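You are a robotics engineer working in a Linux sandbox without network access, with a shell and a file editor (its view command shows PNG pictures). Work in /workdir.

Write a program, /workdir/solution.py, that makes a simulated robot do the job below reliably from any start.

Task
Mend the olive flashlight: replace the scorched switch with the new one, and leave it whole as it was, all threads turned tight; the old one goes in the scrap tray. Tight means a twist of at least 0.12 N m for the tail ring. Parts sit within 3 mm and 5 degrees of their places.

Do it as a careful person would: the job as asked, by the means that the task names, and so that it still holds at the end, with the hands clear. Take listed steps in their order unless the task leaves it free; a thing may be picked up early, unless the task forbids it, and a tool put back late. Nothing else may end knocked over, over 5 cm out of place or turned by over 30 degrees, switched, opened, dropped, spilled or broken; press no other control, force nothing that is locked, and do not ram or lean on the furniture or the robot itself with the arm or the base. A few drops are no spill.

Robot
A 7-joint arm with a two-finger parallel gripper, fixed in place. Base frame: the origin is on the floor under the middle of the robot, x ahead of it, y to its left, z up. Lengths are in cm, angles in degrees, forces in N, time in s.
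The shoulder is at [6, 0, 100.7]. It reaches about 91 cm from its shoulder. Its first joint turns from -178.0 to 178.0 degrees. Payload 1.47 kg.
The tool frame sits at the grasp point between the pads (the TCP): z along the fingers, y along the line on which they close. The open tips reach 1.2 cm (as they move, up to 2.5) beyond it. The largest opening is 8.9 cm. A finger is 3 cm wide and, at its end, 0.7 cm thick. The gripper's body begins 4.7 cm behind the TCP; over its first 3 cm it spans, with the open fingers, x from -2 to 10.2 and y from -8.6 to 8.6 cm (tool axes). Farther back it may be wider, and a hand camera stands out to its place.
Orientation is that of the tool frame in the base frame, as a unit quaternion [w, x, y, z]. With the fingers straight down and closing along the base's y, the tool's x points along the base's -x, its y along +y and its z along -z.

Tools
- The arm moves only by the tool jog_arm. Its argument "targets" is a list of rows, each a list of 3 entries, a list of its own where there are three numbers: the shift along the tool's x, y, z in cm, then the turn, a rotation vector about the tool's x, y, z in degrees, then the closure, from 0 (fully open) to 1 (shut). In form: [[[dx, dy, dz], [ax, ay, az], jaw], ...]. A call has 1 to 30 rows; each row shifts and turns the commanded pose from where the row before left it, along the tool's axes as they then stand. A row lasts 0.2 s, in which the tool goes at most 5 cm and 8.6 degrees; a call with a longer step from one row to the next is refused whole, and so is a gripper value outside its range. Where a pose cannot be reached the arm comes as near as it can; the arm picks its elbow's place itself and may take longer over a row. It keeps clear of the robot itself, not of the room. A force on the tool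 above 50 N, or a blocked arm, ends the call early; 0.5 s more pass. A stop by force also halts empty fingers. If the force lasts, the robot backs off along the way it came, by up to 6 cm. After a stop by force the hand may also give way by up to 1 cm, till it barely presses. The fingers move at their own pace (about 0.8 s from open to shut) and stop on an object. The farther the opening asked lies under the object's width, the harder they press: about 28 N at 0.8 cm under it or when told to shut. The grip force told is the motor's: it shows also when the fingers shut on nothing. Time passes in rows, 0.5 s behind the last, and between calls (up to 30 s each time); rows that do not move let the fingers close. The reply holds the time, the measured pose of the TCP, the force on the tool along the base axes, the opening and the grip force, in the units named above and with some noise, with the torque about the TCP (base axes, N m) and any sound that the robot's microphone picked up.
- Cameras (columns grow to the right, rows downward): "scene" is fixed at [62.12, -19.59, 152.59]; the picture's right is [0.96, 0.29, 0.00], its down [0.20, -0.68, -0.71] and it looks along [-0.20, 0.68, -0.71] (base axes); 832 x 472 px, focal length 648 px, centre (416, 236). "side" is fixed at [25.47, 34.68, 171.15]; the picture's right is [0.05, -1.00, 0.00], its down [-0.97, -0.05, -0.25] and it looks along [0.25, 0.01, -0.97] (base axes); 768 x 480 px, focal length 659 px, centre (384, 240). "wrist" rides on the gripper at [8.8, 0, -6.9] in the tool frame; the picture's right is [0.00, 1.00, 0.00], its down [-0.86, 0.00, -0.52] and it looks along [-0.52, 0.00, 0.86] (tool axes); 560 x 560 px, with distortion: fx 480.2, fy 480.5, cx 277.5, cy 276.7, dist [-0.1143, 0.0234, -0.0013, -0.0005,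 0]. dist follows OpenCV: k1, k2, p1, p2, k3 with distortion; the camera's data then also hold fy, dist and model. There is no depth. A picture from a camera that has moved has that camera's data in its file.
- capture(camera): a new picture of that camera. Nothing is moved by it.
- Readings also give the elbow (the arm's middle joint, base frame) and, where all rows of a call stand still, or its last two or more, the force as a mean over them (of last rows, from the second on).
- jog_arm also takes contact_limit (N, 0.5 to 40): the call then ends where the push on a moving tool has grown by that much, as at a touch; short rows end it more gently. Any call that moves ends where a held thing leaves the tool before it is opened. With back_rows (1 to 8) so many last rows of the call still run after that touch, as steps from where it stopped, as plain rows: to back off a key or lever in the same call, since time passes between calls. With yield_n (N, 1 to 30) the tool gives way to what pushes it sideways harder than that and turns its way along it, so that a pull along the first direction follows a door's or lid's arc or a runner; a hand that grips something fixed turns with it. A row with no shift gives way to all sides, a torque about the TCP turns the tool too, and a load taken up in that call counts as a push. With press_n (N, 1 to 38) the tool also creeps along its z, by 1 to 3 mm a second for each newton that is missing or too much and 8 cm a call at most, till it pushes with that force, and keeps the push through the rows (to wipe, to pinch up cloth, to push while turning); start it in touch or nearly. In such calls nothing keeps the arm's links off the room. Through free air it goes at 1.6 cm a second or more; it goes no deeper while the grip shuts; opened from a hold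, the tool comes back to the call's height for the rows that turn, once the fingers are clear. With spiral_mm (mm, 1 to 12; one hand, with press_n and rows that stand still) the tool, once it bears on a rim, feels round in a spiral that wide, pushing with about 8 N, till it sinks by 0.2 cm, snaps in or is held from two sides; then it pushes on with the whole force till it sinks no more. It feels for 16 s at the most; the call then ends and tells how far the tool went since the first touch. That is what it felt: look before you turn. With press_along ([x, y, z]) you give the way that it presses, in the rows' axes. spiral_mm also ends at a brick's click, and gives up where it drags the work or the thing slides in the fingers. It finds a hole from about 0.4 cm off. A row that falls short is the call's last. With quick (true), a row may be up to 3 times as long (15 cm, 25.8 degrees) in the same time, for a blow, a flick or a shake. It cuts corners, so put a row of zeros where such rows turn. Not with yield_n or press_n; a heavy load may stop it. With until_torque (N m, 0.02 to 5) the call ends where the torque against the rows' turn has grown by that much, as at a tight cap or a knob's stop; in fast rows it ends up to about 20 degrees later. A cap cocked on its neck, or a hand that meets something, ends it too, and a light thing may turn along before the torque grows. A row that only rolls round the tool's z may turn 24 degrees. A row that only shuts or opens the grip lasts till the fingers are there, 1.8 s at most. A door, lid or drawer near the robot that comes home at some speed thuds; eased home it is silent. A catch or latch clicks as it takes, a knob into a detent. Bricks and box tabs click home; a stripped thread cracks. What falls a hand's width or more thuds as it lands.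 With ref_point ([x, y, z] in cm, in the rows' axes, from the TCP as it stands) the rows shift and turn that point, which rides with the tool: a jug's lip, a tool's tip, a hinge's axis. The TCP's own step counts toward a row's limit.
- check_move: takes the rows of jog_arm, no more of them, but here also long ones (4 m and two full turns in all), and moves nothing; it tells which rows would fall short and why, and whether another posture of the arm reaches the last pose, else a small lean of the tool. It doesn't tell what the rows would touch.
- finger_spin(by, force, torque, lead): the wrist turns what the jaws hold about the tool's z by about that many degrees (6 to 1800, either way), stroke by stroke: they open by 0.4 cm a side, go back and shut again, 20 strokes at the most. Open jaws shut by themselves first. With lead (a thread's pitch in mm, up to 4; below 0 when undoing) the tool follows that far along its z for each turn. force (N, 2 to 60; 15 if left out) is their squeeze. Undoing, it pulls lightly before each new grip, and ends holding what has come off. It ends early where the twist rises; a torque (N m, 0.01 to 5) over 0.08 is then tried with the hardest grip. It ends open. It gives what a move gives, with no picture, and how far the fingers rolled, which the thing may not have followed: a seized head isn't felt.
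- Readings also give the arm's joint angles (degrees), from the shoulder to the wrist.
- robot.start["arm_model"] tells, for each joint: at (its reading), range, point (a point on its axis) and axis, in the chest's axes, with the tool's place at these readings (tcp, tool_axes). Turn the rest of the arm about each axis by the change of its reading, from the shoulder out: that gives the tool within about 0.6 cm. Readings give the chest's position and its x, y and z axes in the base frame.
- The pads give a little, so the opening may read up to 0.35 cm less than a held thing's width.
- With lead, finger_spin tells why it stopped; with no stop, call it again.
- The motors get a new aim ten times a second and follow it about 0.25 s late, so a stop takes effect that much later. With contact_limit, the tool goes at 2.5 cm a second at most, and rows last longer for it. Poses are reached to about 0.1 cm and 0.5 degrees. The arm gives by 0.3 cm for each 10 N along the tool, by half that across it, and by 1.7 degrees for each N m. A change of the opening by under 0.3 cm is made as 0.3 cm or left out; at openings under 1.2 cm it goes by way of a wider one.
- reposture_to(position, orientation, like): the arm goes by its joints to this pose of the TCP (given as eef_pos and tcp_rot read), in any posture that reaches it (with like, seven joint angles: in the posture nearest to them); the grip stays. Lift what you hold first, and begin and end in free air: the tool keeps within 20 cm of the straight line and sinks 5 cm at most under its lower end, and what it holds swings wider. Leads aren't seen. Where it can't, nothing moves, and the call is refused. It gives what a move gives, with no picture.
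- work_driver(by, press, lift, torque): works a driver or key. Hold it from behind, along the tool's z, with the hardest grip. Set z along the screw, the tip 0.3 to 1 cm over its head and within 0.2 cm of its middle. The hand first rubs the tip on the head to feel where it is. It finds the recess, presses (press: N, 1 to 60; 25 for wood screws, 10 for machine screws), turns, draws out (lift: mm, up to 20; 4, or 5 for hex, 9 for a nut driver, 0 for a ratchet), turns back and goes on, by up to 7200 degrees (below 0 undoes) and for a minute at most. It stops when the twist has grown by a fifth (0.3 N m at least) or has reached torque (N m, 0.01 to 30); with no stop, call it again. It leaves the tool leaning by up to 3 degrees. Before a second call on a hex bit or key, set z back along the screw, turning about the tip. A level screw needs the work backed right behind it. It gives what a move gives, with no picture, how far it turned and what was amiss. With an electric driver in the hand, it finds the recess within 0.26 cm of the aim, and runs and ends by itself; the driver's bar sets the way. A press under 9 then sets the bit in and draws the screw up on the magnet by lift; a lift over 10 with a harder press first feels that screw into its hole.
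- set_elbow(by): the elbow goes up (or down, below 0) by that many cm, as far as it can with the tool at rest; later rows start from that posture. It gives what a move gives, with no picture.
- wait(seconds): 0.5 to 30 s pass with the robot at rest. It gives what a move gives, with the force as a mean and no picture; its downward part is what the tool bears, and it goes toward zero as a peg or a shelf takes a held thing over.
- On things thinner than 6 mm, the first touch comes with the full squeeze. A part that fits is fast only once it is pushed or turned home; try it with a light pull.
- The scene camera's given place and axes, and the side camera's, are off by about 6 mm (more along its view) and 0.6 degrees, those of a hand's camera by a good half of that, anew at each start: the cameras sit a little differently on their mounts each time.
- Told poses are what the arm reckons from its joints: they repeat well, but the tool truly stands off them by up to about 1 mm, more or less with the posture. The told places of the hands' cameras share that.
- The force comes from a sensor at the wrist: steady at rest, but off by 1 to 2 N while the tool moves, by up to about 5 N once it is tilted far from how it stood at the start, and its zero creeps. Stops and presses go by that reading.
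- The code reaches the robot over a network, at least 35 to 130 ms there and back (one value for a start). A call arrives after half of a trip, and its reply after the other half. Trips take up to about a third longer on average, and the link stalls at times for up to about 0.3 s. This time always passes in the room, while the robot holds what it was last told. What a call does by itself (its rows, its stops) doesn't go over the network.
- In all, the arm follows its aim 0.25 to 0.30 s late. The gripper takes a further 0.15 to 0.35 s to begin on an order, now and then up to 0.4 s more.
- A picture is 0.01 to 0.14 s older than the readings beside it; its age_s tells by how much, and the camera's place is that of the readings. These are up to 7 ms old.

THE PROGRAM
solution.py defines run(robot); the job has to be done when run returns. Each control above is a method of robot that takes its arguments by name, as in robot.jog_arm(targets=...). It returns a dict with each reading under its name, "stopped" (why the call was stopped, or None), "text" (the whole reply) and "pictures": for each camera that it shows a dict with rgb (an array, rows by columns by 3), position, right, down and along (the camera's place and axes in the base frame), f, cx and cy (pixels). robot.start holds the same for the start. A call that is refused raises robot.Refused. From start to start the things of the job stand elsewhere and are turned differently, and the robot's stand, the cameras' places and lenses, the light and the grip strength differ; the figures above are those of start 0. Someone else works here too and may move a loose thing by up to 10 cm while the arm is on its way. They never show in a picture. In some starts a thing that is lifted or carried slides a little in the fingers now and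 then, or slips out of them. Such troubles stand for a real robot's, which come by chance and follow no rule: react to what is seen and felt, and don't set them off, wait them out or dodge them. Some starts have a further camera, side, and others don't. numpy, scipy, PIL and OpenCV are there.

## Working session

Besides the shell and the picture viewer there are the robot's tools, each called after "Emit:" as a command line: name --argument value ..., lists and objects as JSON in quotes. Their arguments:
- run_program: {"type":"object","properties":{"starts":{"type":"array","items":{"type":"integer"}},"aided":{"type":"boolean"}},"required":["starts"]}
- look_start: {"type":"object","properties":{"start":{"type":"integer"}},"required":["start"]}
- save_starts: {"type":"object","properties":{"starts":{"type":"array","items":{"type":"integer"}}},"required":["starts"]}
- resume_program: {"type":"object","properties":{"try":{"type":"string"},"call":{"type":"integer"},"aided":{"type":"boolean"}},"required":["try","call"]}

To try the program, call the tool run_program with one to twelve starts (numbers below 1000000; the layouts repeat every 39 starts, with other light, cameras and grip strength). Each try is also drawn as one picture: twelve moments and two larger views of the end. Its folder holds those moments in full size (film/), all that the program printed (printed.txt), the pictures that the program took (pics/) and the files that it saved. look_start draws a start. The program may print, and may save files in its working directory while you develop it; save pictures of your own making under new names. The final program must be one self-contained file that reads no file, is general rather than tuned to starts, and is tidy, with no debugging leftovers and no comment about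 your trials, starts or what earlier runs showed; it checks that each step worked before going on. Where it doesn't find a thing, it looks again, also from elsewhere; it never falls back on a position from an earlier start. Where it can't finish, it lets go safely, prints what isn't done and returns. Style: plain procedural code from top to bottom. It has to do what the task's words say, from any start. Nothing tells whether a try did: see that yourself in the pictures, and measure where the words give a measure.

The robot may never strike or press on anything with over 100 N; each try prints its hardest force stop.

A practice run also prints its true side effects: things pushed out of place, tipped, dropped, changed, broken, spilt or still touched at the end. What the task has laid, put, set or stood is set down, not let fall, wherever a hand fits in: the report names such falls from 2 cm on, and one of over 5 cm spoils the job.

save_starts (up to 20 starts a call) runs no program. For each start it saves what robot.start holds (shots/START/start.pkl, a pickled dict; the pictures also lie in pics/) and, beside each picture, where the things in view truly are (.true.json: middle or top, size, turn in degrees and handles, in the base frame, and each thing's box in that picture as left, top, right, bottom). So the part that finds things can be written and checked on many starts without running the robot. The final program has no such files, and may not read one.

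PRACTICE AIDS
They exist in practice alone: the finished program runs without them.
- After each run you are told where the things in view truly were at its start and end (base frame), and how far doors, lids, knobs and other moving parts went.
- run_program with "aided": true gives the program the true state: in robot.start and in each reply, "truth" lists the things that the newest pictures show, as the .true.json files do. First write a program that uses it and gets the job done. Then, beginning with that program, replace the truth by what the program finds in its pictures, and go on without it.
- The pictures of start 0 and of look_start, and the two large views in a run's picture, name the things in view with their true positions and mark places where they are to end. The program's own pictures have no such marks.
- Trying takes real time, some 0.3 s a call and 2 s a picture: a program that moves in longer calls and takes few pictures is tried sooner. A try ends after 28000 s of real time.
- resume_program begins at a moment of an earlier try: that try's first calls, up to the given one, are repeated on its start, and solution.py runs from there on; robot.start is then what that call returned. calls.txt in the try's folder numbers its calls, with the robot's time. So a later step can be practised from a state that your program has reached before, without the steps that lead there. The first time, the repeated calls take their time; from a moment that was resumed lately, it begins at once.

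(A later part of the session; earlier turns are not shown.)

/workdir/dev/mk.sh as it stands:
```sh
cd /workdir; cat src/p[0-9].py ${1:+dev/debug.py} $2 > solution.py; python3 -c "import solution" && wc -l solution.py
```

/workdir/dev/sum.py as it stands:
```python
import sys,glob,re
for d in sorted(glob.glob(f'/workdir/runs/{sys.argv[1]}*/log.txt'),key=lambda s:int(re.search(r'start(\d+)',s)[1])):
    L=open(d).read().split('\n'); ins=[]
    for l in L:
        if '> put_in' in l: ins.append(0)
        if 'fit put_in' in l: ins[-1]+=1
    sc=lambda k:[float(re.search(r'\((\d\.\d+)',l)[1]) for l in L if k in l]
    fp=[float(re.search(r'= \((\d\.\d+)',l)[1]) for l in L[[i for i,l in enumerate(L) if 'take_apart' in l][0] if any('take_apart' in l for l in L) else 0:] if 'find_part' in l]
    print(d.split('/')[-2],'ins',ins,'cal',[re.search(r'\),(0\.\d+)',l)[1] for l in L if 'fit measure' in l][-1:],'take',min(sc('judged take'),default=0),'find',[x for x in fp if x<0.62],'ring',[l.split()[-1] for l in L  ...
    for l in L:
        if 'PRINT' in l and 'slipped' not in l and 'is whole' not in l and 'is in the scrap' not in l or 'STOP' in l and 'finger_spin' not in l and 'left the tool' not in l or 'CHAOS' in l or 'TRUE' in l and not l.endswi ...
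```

Emit:
run_program --starts '[131,133,134,137,139,141,143,146,149,152]' --aided true

```text
start 131: the program ran to its end; ended at 804 s after 491 calls; force stops 0; side effects: ts old was dropped, not set down; picture: runs/031_start131/film.png
truly, at the start (base frame, cm): new switch middle [57.9, 39.0, 77.1], turned -125.0 degrees; switch boot middle [58.3, 24.4, 90.4], turned -45.0 degrees; tail ring middle [58.3, 24.4, 89.1], turned -45.0 degrees; scrap top [71.9, 18.2, 76.5], turned -23.0 degrees
truly, at the end (base frame, cm): switch boot middle [58.3, 24.5, 90.4], turned -65.0 degrees; tail ring middle [58.3, 24.4, 89.1], turned 134.0 degrees; scorched switch middle [68.2, 18.1, 77.5], turned -86.0 degrees; scrap top [72.3, 18.4, 76.5], turned -23.0 degrees; alcohol bottle cap middle [82.0, 27.6, 89.4], turned -35.0 degrees; olive flashlight middle [58.3, 24.4, 82.8], turned -45.0 degrees; scrap tray middle [72.3, 18.4, 77.3], turned -23.0 degrees; alcohol bottle middle [82.0, 27.6, 83.0], turned -35.0 degrees; fume fan switch middle [87.2, 26.7, 77.8], turned to -12.0 degrees (shut -12.0, open 12.0); fume fan rotor middle [93.0, 27.2, 86.2], turned to 0.0 degrees (shut 0.0, open 360.0); fume fan middle [93.3, 26.9, 84.5], turned -135.0 degrees; lab beaker middle [82.7, 38.2, 80.8], turned -45.0 degrees; repair board middle [46.3, 34.2, 76.8], turned -44.0 degrees; soldering iron cord middle [66.7, 45.6, 76.7]; solder station power switch middle [80.0, 45.6, 79.4], turned to -12.0 degrees (shut -12.0, open 12.0); solder station heat dial middle [77.1, 47.3, 79.5], turned to -120.0 degrees (shut -120.0, open 120.0)
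truly, parts that move: fume fan rotor turns from 0 (shut) to 360 (open) degrees: 0 at the start, 0 to 0 on the way, 0 at the end; solder station heat dial turns from -120 (shut) to 120 (open) degrees: -120 at the start, -120 to -120 on the way, -120 at the end; solder station power switch turns from -12 (shut) to 12 (open) degrees: -12 at the start, -12 to -12 on the way, -12 at the end; fume fan switch turns from -12 (shut) to 12 (open) degrees: -12 at the start, -12 to -12 on the way, -12 at the end
803.6 not done: the old switch is not in the scrap tray

start 133: the program ran to its end; ended at 516 s after 310 calls; force stops 0; side effects: none; picture: runs/031_start133/film.png
truly, at the start (base frame, cm): new switch middle [46.4, 42.9, 77.1], turned 3.0 degrees; switch boot middle [61.9, 27.9, 90.4], turned -45.0 degrees; tail ring middle [61.9, 27.9, 89.1], turned -45.0 degrees; scrap top [70.4, 16.4, 76.5], turned -52.0 degrees; olive flashlight middle [61.9, 27.9, 82.8], turned -45.0 degrees
truly, at the end (base frame, cm): new switch middle [61.9, 27.9, 88.9], turned -19.0 degrees; switch boot middle [61.9, 27.9, 90.4], turned -69.0 degrees; tail ring middle [61.9, 27.9, 89.1], turned 88.0 degrees; scorched switch middle [70.9, 16.8, 77.5], turned -60.0 degrees; scrap top [70.4, 16.4, 76.5], turned -52.0 degrees; alcohol bottle cap middle [85.6, 31.1, 89.4], turned -35.0 degrees; scrap tray middle [70.4, 16.4, 77.3], turned -52.0 degrees; olive flashlight middle [61.9, 27.9, 82.8], turned -45.0 degrees; alcohol bottle middle [85.6, 31.1, 83.0], turned -35.0 degrees; fume fan rotor middle [96.6, 30.7, 86.2], turned to 0.0 degrees (shut 0.0, open 360.0); fume fan middle [96.9, 30.4, 84.5], turned -135.0 degrees; lab beaker middle [86.3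, 41.7, 80.8], turned -45.0 degrees; repair board middle [52.6, 35.8, 76.8], turned -52.0 degrees; soldering iron cord middle [70.2, 49.1, 76.7]; solder station power switch middle [83.6, 49.1, 79.4], turned to -12.0 degrees (shut -12.0, open 12.0); solder station heat dial middle [80.6, 50.8, 79.5], turned to -120.0 degrees (shut -120.0, open 120.0)
truly, parts that move: solder station heat dial turns from -120 (shut) to 120 (open) degrees: -120 at the start, -120 to -120 on the way, -120 at the end; solder station power switch turns from -12 (shut) to 12 (open) degrees: -12 at the start, -12 to -12 on the way, -12 at the end; fume fan rotor turns from 0 (shut) to 360 (open) degrees: 0 at the start, 0 to 0 on the way, 0 at the end; top drawer unit drawer slides from 0 (shut) to 455 (open) mm: 0 at the start, 0 to 0 on the way, 0 at the end

start 134: the program ran to its end; ended at 774 s after 495 calls; force stops 0; side effects: none; picture: runs/031_start134/film.png
truly, at the start (base frame, cm): new switch middle [34.5, 58.8, 77.1], turned 93.0 degrees; switch boot middle [54.8, 42.1, 90.4], turned -45.0 degrees; tail ring middle [54.8, 42.1, 89.1], turned -45.0 degrees; scrap top [69.2, 32.0, 76.5], turned -70.0 degrees
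truly, at the end (base frame, cm): new switch middle [54.8, 42.0, 88.9], turned 61.0 degrees; switch spacer middle [54.8, 42.0, 89.3], turned -49.0 degrees; tail ring middle [41.5, 47.1, 77.9], turned 83.0 degrees; scorched switch middle [69.1, 32.1, 77.5], turned -88.0 degrees; scrap top [69.2, 32.0, 76.5], turned -70.0 degrees; alcohol bottle cap middle [78.5, 45.3, 89.4], turned -35.0 degrees; scrap tray middle [69.2, 32.0, 77.3], turned -70.0 degrees; olive flashlight middle [54.8, 42.1, 82.8], turned -45.0 degrees; alcohol bottle middle [78.5, 45.3, 83.0], turned -35.0 degrees; fume fan rotor middle [89.5, 44.8, 86.2], turned to 0.0 degrees (shut 0.0, open 360.0); fume fan middle [89.8, 44.5, 84.5], turned -135.0 degrees; lab beaker middle [79.2, 55.9, 80.8], turned -45.0 degrees; repair board middle [43.8, 51.6, 76.8], turned -48.0 degrees; solder station power switch middle [76.5, 63.2, 79.4], turned to -12.0 degrees (shut -12.0, open 12.0); soldering iron cord middle [63.2, 63.2, 76.7]; solder station heat dial middle [73.6, 64.9, 79.5], turned to -120.0 degrees (shut -120.0, open 120.0)
truly, parts that move: solder station heat dial turns from -120 (shut) to 120 (open) degrees: -120 at the start, -120 to -120 on the way, -120 at the end; solder station power switch turns from -12 (shut) to 12 (open) degrees: -12 at the start, -12 to -12 on the way, -12 at the end; fume fan rotor turns from 0 (shut) to 360 (open) degrees: 0 at the start, 0 to 0 on the way, 0 at the end
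773.5 not done: the flashlight is not back together

start 137: the program ran to its end; ended at 687 s after 399 calls; force stops 0; side effects: ts old on the floor; ts old was dropped, not set down; picture: runs/031_start137/film.png
truly, at the start (base frame, cm): new switch middle [52.7, 32.8, 77.1], turned -55.0 degrees; switch boot middle [58.3, 38.6, 90.4], turned -45.0 degrees; tail ring middle [58.3, 38.6, 89.1], turned -45.0 degrees; scrap top [72.9, 32.2, 76.5], turned -56.0 degrees; repair board middle [48.1, 48.5, 76.8], turned -36.0 degrees
truly, at the end (base frame, cm): new switch middle [58.3, 38.6, 88.9], turned -65.0 degrees; switch boot middle [58.3, 38.5, 90.4], turned -45.0 degrees; tail ring middle [58.3, 38.5, 89.1], turned 175.0 degrees; scrap top [73.0, 32.1, 76.5], turned -56.0 degrees; repair board middle [48.1, 48.5, 76.8], turned -36.0 degrees; olive flashlight middle [58.3, 38.5, 82.8], turned -45.0 degrees; solder spool middle [52.1, 73.9, 78.2], turned -15.0 degrees; soldering iron cord middle [66.7, 59.7, 76.7]; soldering iron middle [65.3, 75.3, 80.7], turned 45.0 degrees; nail brush middle [42.0, 79.6, 77.8], turned -40.0 degrees; alcohol bottle cap middle [82.0, 41.8, 89.4], turned -35.0 degrees; soldering iron stand middle [65.0, 75.0, 78.8], turned -45.0 degrees; solder station heat dial middle [77.1, 61.4, 79.5], turned to -120.0 degrees (shut -120.0, open 120.0); alcohol bottle middle [82.0, 41.8, 83.0], turned -35.0 degrees; led board middle [57.2, 82.8, 76.2], turned 35.0 degrees; cotton swab middle [48.5, 84.7, 76.3], turned 49.0 degrees
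truly, parts that move: solder station heat dial turns from -120 (shut) to 120 (open) degrees: -120 at the start, -120 to -120 on the way, -120 at the end; solder station power switch turns from -12 (shut) to 12 (open) degrees: -12 at the start, -12 to -12 on the way, -12 at the end; fume fan rotor turns from 0 (shut) to 360 (open) degrees: 0 at the start, 0 to 0 on the way, 0 at the end; top drawer unit drawer slides from 0 (shut) to 455 (open) mm: 0 at the start, 0 to 0 on the way, 0 at the end; fume fan switch turns from -12 (shut) to 12 (open) degrees: -12 at the start, -12 to -12 on the way, -12 at the end
687.1 not done: the old switch is not in the scrap tray

start 139: the program ran to its end; ended at 637 s after 380 calls; force stops 0; side effects: ts old was dropped, not set down; picture: runs/031_start139/film.png
truly, at the start (base frame, cm): new switch middle [37.3, 55.7, 77.1], turned -129.0 degrees; switch boot middle [58.3, 38.6, 90.4], turned -45.0 degrees; tail ring middle [58.3, 38.6, 89.1], turned -45.0 degrees; scrap top [70.8, 31.3, 76.5], turned -64.0 degrees; repair board middle [47.6, 46.8, 76.8], turned -44.0 degrees
truly, at the end (base frame, cm): new switch middle [58.3, 38.5, 88.9], turned -152.0 degrees; switch boot middle [58.3, 38.6, 90.4], turned -54.0 degrees; tail ring middle [58.3, 38.6, 89.1], turned 65.0 degrees; scorched switch middle [53.1, 43.3, 77.1], turned -171.0 degrees; scrap top [70.8, 31.3, 76.5], turned -64.0 degrees; olive flashlight middle [58.3, 38.6, 82.8], turned -44.0 degrees; repair board middle [47.6, 46.8, 76.8], turned -44.0 degrees; scrap tray middle [70.8, 31.3, 77.3], turned -64.0 degrees; soldering iron cord middle [66.7, 59.7, 76.7]; alcohol bottle cap middle [82.0, 41.8, 89.4], turned -35.0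 degrees; alcohol bottle middle [82.0, 41.8, 83.0], turned -35.0 degrees; solder station heat dial middle [77.1, 61.4, 79.5], turned to -120.0 degrees (shut -120.0, open 120.0); lab beaker middle [82.7, 52.4, 80.8], turned -45.0 degrees; solder spool middle [52.1, 73.9, 78.2], turned -15.0 degrees; solder station power switch middle [80.0, 59.7, 79.4], turned to -12.0 degrees (shut -12.0, open 12.0); soldering iron middle [65.3, 75.3, 80.7], turned 45.0 degrees
truly, parts that move: solder station heat dial turns from -120 (shut) to 120 (open) degrees: -120 at the start, -120 to -120 on the way, -120 at the end; solder station power switch turns from -12 (shut) to 12 (open) degrees: -12 at the start, -12 to -12 on the way, -12 at the end; fume fan rotor turns from 0 (shut) to 360 (open) degrees: 0 at the start, 0 to 0 on the way, 0 at the end
636.8 not done: the old switch is not in the scrap tray

start 141: the program ran to its end; ended at 573 s after 344 calls; force stops 0; side effects: none; picture: runs/031_start141/film.png
truly, at the start (base frame, cm): new switch middle [39.2, 48.8, 77.7], turned -5.0 degrees; switch boot middle [51.3, 38.5, 90.4], turned -45.0 degrees; tail ring middle [51.3, 38.5, 89.1], turned -45.0 degrees; scrap top [59.6, 26.1, 76.5], turned -28.0 degrees; olive flashlight middle [51.3, 38.5, 82.8], turned -45.0 degrees; repair board middle [42.3, 50.3, 76.8], turned -25.0 degrees; scrap tray middle [59.6, 26.1, 77.3], turned -28.0 degrees; alcohol bottle cap middle [75.0, 41.7, 89.4], turned -35.0 degrees; soldering iron cord middle [59.6, 59.7, 76.7]
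truly, at the end (base frame, cm): switch boot middle [51.3, 38.5, 90.4], turned -57.0 degrees; tail ring middle [51.3, 38.5, 89.1], turned 53.0 degrees; scorched switch middle [59.9, 26.5, 77.5], turned -58.0 degrees; scrap top [59.6, 26.1, 76.5], turned -28.0 degrees; scrap tray middle [59.6, 26.1, 77.3], turned -28.0 degrees; olive flashlight middle [51.3, 38.5, 82.8], turned -44.0 degrees; alcohol bottle cap middle [75.0, 41.7, 89.4], turned -35.0 degrees; alcohol bottle middle [75.0, 41.7, 83.0], turned -35.0 degrees; fume fan switch middle [80.1, 40.8, 77.8], turned to -12.0 degrees (shut -12.0, open 12.0); fume fan middle [86.3, 41.0, 84.5], turned -135.0 degrees; lab beaker middle [75.7, 52.3, 80.8], turned -45.0 degrees; repair board middle [42.3, 50.3, 76.8], turned -25.0 degrees; soldering iron cord middle [59.6, 59.7, 76.7]; solder station power switch middle [73.0, 59.7, 79.4], turned to -12.0 degrees (shut -12.0, open 12.0); solder station heat dial middle [70.0, 61.4, 79.5], turned to -120.0 degrees (shut -120.0, open 120.0); red plug middle [91.2, 9.2, 74.6], turned -45.0 degrees
truly, parts that move: solder station heat dial turns from -120 (shut) to 120 (open) degrees: -120 at the start, -120 to -120 on the way, -120 at the end; fume fan rotor turns from 0 (shut) to 360 (open) degrees: 0 at the start, 0 to 0 on the way, 0 at the end; solder station power switch turns from -12 (shut) to 12 (open) degrees: -12 at the start, -12 to -12 on the way, -12 at the end; fume fan switch turns from -12 (shut) to 12 (open) degrees: -12 at the start, -12 to -12 on the way, -12 at the end; top drawer unit drawer slides from 0 (shut) to 455 (open) mm: 0 at the start, 0 to 0 on the way, 0 at the end

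start 143: the program ran to its end; ended at 537 s after 312 calls; force stops 0; side effects: none; picture: runs/031_start143/film.png
truly, at the start (base frame, cm): new switch middle [54.2, 45.2, 77.1], turned 47.0 degrees; switch boot middle [47.7, 35.0, 90.4], turned -45.0 degrees; tail ring middle [47.7, 35.0, 89.1], turned -45.0 degrees; scrap top [61.6, 27.1, 76.5], turned -28.0 degrees; olive flashlight middle [47.7, 35.0, 82.8], turned -45.0 degrees
truly, at the end (base frame, cm): new switch middle [47.7, 35.0, 88.9], turned 43.0 degrees; switch boot middle [47.7, 35.0, 90.4], turned -52.0 degrees; tail ring middle [47.7, 35.0, 89.1], turned -112.0 degrees; scorched switch middle [61.9, 27.6, 77.5], turned -41.0 degrees; scrap top [61.6, 27.1, 76.5], turned -28.0 degrees; alcohol bottle cap middle [71.4, 38.2, 89.4], turned -35.0 degrees; alcohol bottle middle [71.4, 38.2, 83.0], turned -35.0 degrees; scrap tray middle [61.6, 27.1, 77.3], turned -28.0 degrees; olive flashlight middle [47.7, 35.0, 82.8], turned -44.0 degrees; fume fan rotor middle [82.4, 37.8, 86.2], turned to 0.0 degrees (shut 0.0, open 360.0); fume fan middle [82.7, 37.5, 84.5], turned -135.0 degrees; lab beaker middle [72.1, 48.8, 80.8], turned -45.0 degrees; solder station power switch middle [69.4, 56.1, 79.4], turned to -12.0 degrees (shut -12.0, open 12.0); solder station heat dial middle [66.5, 57.9, 79.5], turned to -120.0 degrees (shut -120.0, open 120.0); soldering iron cord middle [56.1, 56.1, 76.7]; repair board middle [36.1, 44.5, 76.8], turned -59.0 degrees
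truly, parts that move: solder station heat dial turns from -120 (shut) to 120 (open) degrees: -120 at the start, -120 to -120 on the way, -120 at the end; solder station power switch turns from -12 (shut) to 12 (open) degrees: -12 at the start, -12 to -12 on the way, -12 at the end; fume fan rotor turns from 0 (shut) to 360 (open) degrees: 0 at the start, 0 to 0 on the way, 0 at the end

start 146: the program ran to its end; ended at 433 s after 302 calls; force stops 0; side effects: ts ring on the floor; picture: runs/031_start146/film.png
truly, at the start (base frame, cm): new switch middle [44.8, 53.0, 77.1], turned 125.0 degrees; switch boot middle [47.7, 35.0, 90.4], turned -45.0 degrees; tail ring middle [47.7, 35.0, 89.1], turned -45.0 degrees; scrap top [56.8, 25.2, 76.5], turned -31.0 degrees
truly, at the end (base frame, cm): new switch middle [47.7, 35.1, 88.9], turned 114.0 degrees; switch spacer middle [47.7, 35.1, 89.3], turned -62.0 degrees; switch boot middle [47.7, 35.0, 90.4], turned -34.0 degrees; tail ring middle [186.5, 14.7, 1.8], turned 115.0 degrees; scorched switch middle [56.7, 25.3, 77.5], turned -57.0 degrees; scrap top [56.8, 25.2, 76.5], turned -31.0 degrees; alcohol bottle cap middle [71.4, 38.2, 89.4], turned -35.0 degrees; olive flashlight middle [47.7, 35.0, 82.8], turned -44.0 degrees; scrap tray middle [56.8, 25.2, 77.3], turned -31.0 degrees; alcohol bottle middle [71.4, 38.2, 83.0], turned -35.0 degrees; fume fan rotor middle [82.4, 37.8, 86.2], turned to 0.0 degrees (shut 0.0, open 360.0); fume fan switch middle [76.5, 37.3, 77.8], turned to -12.0 degrees (shut -12.0, open 12.0); fume fan middle [82.7, 37.5, 84.5], turned -135.0 degrees; lab beaker middle [72.1, 48.8, 80.8], turned -45.0 degrees; repair board middle [37.8, 43.1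, 76.8], turned -56.0 degrees; soldering iron cord middle [56.1, 56.2, 76.7]
truly, parts that move: fume fan rotor turns from 0 (shut) to 360 (open) degrees: 0 at the start, 0 to 0 on the way, 0 at the end; solder station heat dial turns from -120 (shut) to 120 (open) degrees: -120 at the start, -120 to -120 on the way, -120 at the end; solder station power switch turns from -12 (shut) to 12 (open) degrees: -12 at the start, -12 to -12 on the way, -12 at the end; fume fan switch turns from -12 (shut) to 12 (open) degrees: -12 at the start, -12 to -12 on the way, -12 at the end; top drawer unit drawer slides from 0 (shut) to 455 (open) mm: 0 at the start, 0 to 0 on the way, 0 at the end
432.9 not done: the flashlight is not back together

start 149: the program ran to its end; ended at 665 s after 418 calls; force stops 0; side effects: none; picture: runs/031_start149/film.png
truly, at the start (base frame, cm): new switch middle [52.5, 45.9, 77.1], turned -19.0 degrees; switch boot middle [54.8, 28.0, 90.4], turned -45.0 degrees; tail ring middle [54.8, 28.0, 89.1], turned -45.0 degrees; scrap top [68.1, 23.1, 76.5], turned -46.0 degrees
truly, at the end (base frame, cm): new switch middle [54.8, 28.0, 88.9], turned -35.0 degrees; switch boot middle [54.8, 28.0, 90.4], turned -34.0 degrees; tail ring middle [54.8, 27.9, 89.1], turned -126.0 degrees; scorched switch middle [68.1, 23.0, 77.5], turned -104.0 degrees; scrap top [68.1, 23.1, 76.5], turned -46.0 degrees; alcohol bottle cap middle [78.5, 31.1, 89.4], turned -35.0 degrees; alcohol bottle middle [78.5, 31.1, 83.0], turned -35.0 degrees; olive flashlight middle [54.8, 27.9, 82.8], turned -45.0 degrees; scrap tray middle [68.1, 23.1, 77.3], turned -46.0 degrees; fume fan rotor middle [89.5, 30.7, 86.2], turned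 to 0.0 degrees (shut 0.0, open 360.0); fume fan middle [89.8, 30.4, 84.5], turned -135.0 degrees; lab beaker middle [79.2, 41.8, 80.8], turned -45.0 degrees; solder station power switch middle [76.5, 49.1, 79.4], turned to -12.0 degrees (shut -12.0, open 12.0); solder station heat dial middle [73.5, 50.8, 79.5], turned to -120.0 degrees (shut -120.0, open 120.0); soldering iron cord middle [63.1, 49.1, 76.7]; repair board middle [45.1, 35.1, 76.8], turned -44.0 degrees
truly, parts that move: solder station heat dial turns from -120 (shut) to 120 (open) degrees: -120 at the start, -120 to -120 on the way, -120 at the end; fume fan rotor turns from 0 (shut) to 360 (open) degrees: 0 at the start, 0 to 0 on the way, 0 at the end; solder station power switch turns from -12 (shut) to 12 (open) degrees: -12 at the start, -12 to -12 on the way, -12 at the end

start 152: the program ran to its end; ended at 885 s after 544 calls; force stops 0; side effects: none; picture: runs/031_start152/film.png
truly, at the start (base frame, cm): new switch middle [47.1, 44.3, 77.1], turned 148.0 degrees; switch boot middle [40.6, 35.0, 90.4], turned -45.0 degrees; tail ring middle [40.6, 35.0, 89.1], turned -45.0 degrees; scrap top [50.8, 22.2, 76.5], turned -72.0 degrees; repair board middle [32.7, 47.6, 76.8], turned -29.0 degrees; olive flashlight middle [40.6, 35.0, 82.8], turned -45.0 degrees
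truly, at the end (base frame, cm): switch boot middle [40.6, 35.0, 90.4], turned -84.0 degrees; tail ring middle [40.6, 35.0, 89.1], turned 156.0 degrees; scorched switch middle [50.6, 22.3, 77.5], turned -61.0 degrees; scrap top [50.8, 22.2, 76.5], turned -72.0 degrees; alcohol bottle cap middle [64.3, 38.2, 89.4], turned -35.0 degrees; scrap tray middle [50.8, 22.2, 77.3], turned -72.0 degrees; olive flashlight middle [40.6, 35.0, 82.8], turned -46.0 degrees; alcohol bottle middle [64.3, 38.2, 83.0], turned -35.0 degrees; fume fan switch middle [69.5, 37.3, 77.8], turned to -12.0 degrees (shut -12.0, open 12.0); fume fan middle [75.6, 37.5, 84.5], turned -135.0 degrees; lab beaker middle [65.0, 48.8, 80.8], turned -45.0 degrees; repair board middle [32.7, 47.6, 76.8], turned -29.0 degrees; soldering iron cord middle [49.0, 56.2, 76.7]; solder station power switch middle [62.3, 56.2, 79.4], turned to -12.0 degrees (shut -12.0, open 12.0); solder station heat dial middle [59.4, 57.9, 79.5], turned to -120.0 degrees (shut -120.0, open 120.0); red plug middle [80.6, 5.7, 74.6], turned -45.0 degrees
truly, parts that move: solder station heat dial turns from -120 (shut) to 120 (open) degrees: -120 at the start, -120 to -120 on the way, -120 at the end; solder station power switch turns from -12 (shut) to 12 (open) degrees: -12 at the start, -12 to -12 on the way, -12 at the end; fume fan switch turns from -12 (shut) to 12 (open) degrees: -12 at the start, -12 to -12 on the way, -12 at the end; fume fan rotor turns from 0 (shut) to 360 (open) degrees: 0 at the start, 0 to 0 on the way, 0 at the end; top drawer unit drawer slides from 0 (shut) to 455 (open) mm: 0 at the start, 0 to 0 on the way, 0 at the end
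```

```bash
cd /workdir && sh dev/mk.sh; python3 dev/sum.py 031 | cut -c1-110 | uniq -c | head -90
```

```text
1311 solution.py
      1 031_start131 ins [1, 1, 1, 0, 1] cal ['0.68'] take 0.58 find [0.53, 0.55] ring ['90.44', '90.42'] rect ['0.51'
      1       CHAOS boot at [46.96 34.18 96.46] neck [58.39 24.33 87.94]
      1       CHAOS old switch at [68.18 17.36 99.57] neck [58.39 24.33 87.94]
      1       TRUE old switch ([67.8, 17.8, 77.5], 33)
     10       PRINT something is in the fingers' way at the old switch
      1       PRINT not done: the old switch is not in the scrap tray
      1 031_start133 ins [1, 1, 1, 1] cal ['0.63'] take 0.66 find [] ring ['90.44', '90.44'] rect ['0.69', '0.15', '0.
      1       CHAOS tail ring at [49.95 35.21 96.45] neck [61.91 27.94 87.94]
      1 031_start134 ins [1, 1] cal ['0.65'] take 0.63 find [0.0, 0.0, 0.0, 0.6, 0.6, 0.54, 0.55, 0.61, 0.6, 0.55, 0.5
      1       CHAOS boot at [49.99 45.8  96.28] neck [54.78 42.01 87.97]
      1       TRUE boot ([56.1, 71.0, 77.0], 115)
      1       PRINT the hand finds no room or reach
      1       TRUE boot ([56.1, 71.0, 77.0], 115)
      1       PRINT the hand finds no room or reach
      1       TRUE boot ([56.1, 71.0, 77.0], 115)
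      1       PRINT the hand finds no room or reach
      1       TRUE boot ([56.1, 71.0, 77.0], 115)
      1       PRINT the hand finds no room or reach
      1       TRUE boot ([56.1, 71.0, 77.0], 115)
      1       PRINT the hand finds no room or reach
      1       TRUE boot ([56.1, 71.0, 77.0], 115)
      1       PRINT the hand finds no room or reach
      1       TRUE boot ([56.1, 71.0, 77.0], 115)
      1       PRINT the hand finds no room or reach
      1       TRUE boot ([56.1, 71.0, 77.0], 115)
      1       PRINT the hand finds no room or reach
      1       TRUE boot ([56.1, 71.0, 77.0], 115)
      1       PRINT the hand finds no room or reach
      1       TRUE boot ([56.1, 71.0, 77.0], 115)
      1       PRINT the hand finds no room or reach
      1       TRUE boot ([56.1, 71.0, 77.0], 115)
      1       PRINT the hand finds no room or reach
      1       TRUE boot ([56.1, 71.0, 77.0], 115)
      1       PRINT the hand finds no room or reach
      1       TRUE boot ([56.1, 71.0, 77.0], 115)
      1       PRINT the hand finds no room or reach
      1       TRUE boot ([56.1, 71.0, 77.0], 115)
      1       PRINT the hand finds no room or reach
      1       TRUE boot ([56.1, 71.0, 77.0], 115)
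      1       PRINT the hand finds no room or reach
      1       TRUE boot ([56.1, 71.0, 77.0], 115)
      1       PRINT the hand finds no room or reach
      1       TRUE boot ([56.1, 71.0, 77.0], 115)
      1       PRINT the hand finds no room or reach
      1       TRUE boot ([56.1, 71.0, 77.0], 115)
      1       PRINT the hand finds no room or reach
      1       TRUE boot ([56.1, 71.0, 77.0], 115)
      1       PRINT the hand finds no room or reach
      1       TRUE boot ([56.1, 71.0, 77.0], 115)
      1       PRINT the hand finds no room or reach
      1       TRUE boot ([56.1, 71.0, 77.0], 115)
      1       PRINT the hand finds no room or reach
      1       TRUE boot ([56.1, 71.0, 77.0], 115)
      1       PRINT the hand finds no room or reach
      1       PRINT not done: the flashlight is not back together
      1 031_start137 ins [1, 1, 1, 1] cal ['0.63'] take 0.52 find [0.0, 0.0, 0.0, 0.0, 0.37, 0.43, 0.38, 0.37, 0.48, 0
      1       CHAOS old switch at [58.2  38.56 95.04] neck [58.24 38.52 87.89]
      1       CHAOS old switch at [68.6  31.29 99.28] neck [58.23 38.56 87.89]
      1       TRUE old switch ([59.6, -31.9, 0.9], 119)
      1       PRINT the old switch was not found
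      1       TRUE old switch ([59.6, -31.9, 0.9], 119)
      1       PRINT the old switch was not found
      1       PRINT not done: the old switch is not in the scrap tray
      1 031_start139 ins [1, 1, 1, 1] cal ['0.63'] take 0.68 find [0.0, 0.0, 0.0, 0.0, 0.0, 0.0, 0.0, 0.0, 0.0, 0.35] 
      1       CHAOS tail ring at [46.28 46.11 96.41] neck [58.3  38.53 87.92]
      1       CHAOS old switch at [58.95 37.87 96.65] neck [58.3  38.53 87.92]
      1       TRUE old switch ([53.1, 43.3, 77.1], 33)
      1       PRINT the hand finds no room or reach
      1       TRUE old switch ([53.1, 43.3, 77.1], 33)
      1       PRINT the hand finds no room or reach
      1       TRUE old switch ([53.1, 43.3, 77.1], 33)
      1       PRINT the hand finds no room or reach
      1       TRUE old switch ([53.1, 43.3, 77.1], 33)
      1       PRINT the hand finds no room or reach
      1       TRUE old switch ([53.1, 43.3, 77.1], 33)
      1       PRINT the hand finds no room or reach
      1       TRUE old switch ([53.1, 43.3, 77.1], 33)
      1       PRINT the hand finds no room or reach
      1       TRUE old switch ([53.1, 43.3, 77.1], 33)
      1       PRINT the hand finds no room or reach
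      1       TRUE old switch ([53.1, 43.3, 77.1], 33)
      1       PRINT the hand finds no room or reach
      1       TRUE old switch ([53.1, 43.3, 77.1], 33)
      1       PRINT the hand finds no room or reach
      1       TRUE old switch ([53.1, 43.3, 77.1], 33)
      1       PRINT the hand finds no room or reach
      1       PRINT not done: the old switch is not in the scrap tray
      1 031_start141 ins [1, 1, 0, 1, 1] cal ['0.65'] take 0.67 find [] ring ['90.38', '90.40'] rect ['0.69', '0.07', 
      1       CHAOS boot at [42.85 44.25 91.59] neck [51.33 38.58 87.88]
      1 031_start143 ins [1, 1, 1, 1] cal ['0.63'] take 0.66 find [] ring ['90.49', '90.44'] rect ['0.51', '0.05', '0.
```

```bash
cd /workdir && ls && ls src dev && wc -l solution.py src/* && cat dev/mk.sh
```

```text
dev
log.txt
pics
runs
shots
solution.py
src
src_bak_023
start0
dev:
ba.py
c.jpg
cal.pkl
cal2.pkl
chaos.py
col.py
crops.py
data.py
debug.py
e1.py
e10.py
e2.py
e3.py
e4.py
e5.py
e6.py
e7.py
e8.py
e9.py
ed.py
hand.py
lib.py
lib0.py
m0.jpg
m1.jpg
m2.jpg
m3.jpg
mk.sh
mont.py
odd.pkl
restore.py
s.jpg
sheet.py
slides.py
sum.py
t1.py
t2.py
t20.py
t21.py
t22.py
t23.py
t24.pkl
t24.py
t25.py
t26.py
t27.py
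t28.py
t3.py
t30.pkl
t30.py
t31.py
t32.py
t33.py
t34.py
t35.py
t36.py
t37.py
t38.py
t4.py
t5.py
t6.py
t7.py
t8.py
vis.py
z.py

src:
p0.py
p1.py
p2.py
p3.py
p4.py
p5.py
  1311 solution.py
    69 src/p0.py
   289 src/p1.py
   149 src/p2.py
   205 src/p3.py
   320 src/p4.py
   279 src/p5.py
  2622 total
cd /workdir; cat src/p[0-9].py ${1:+dev/debug.py} $2 > solution.py; python3 -c "import solution" && wc -l solution.py
```

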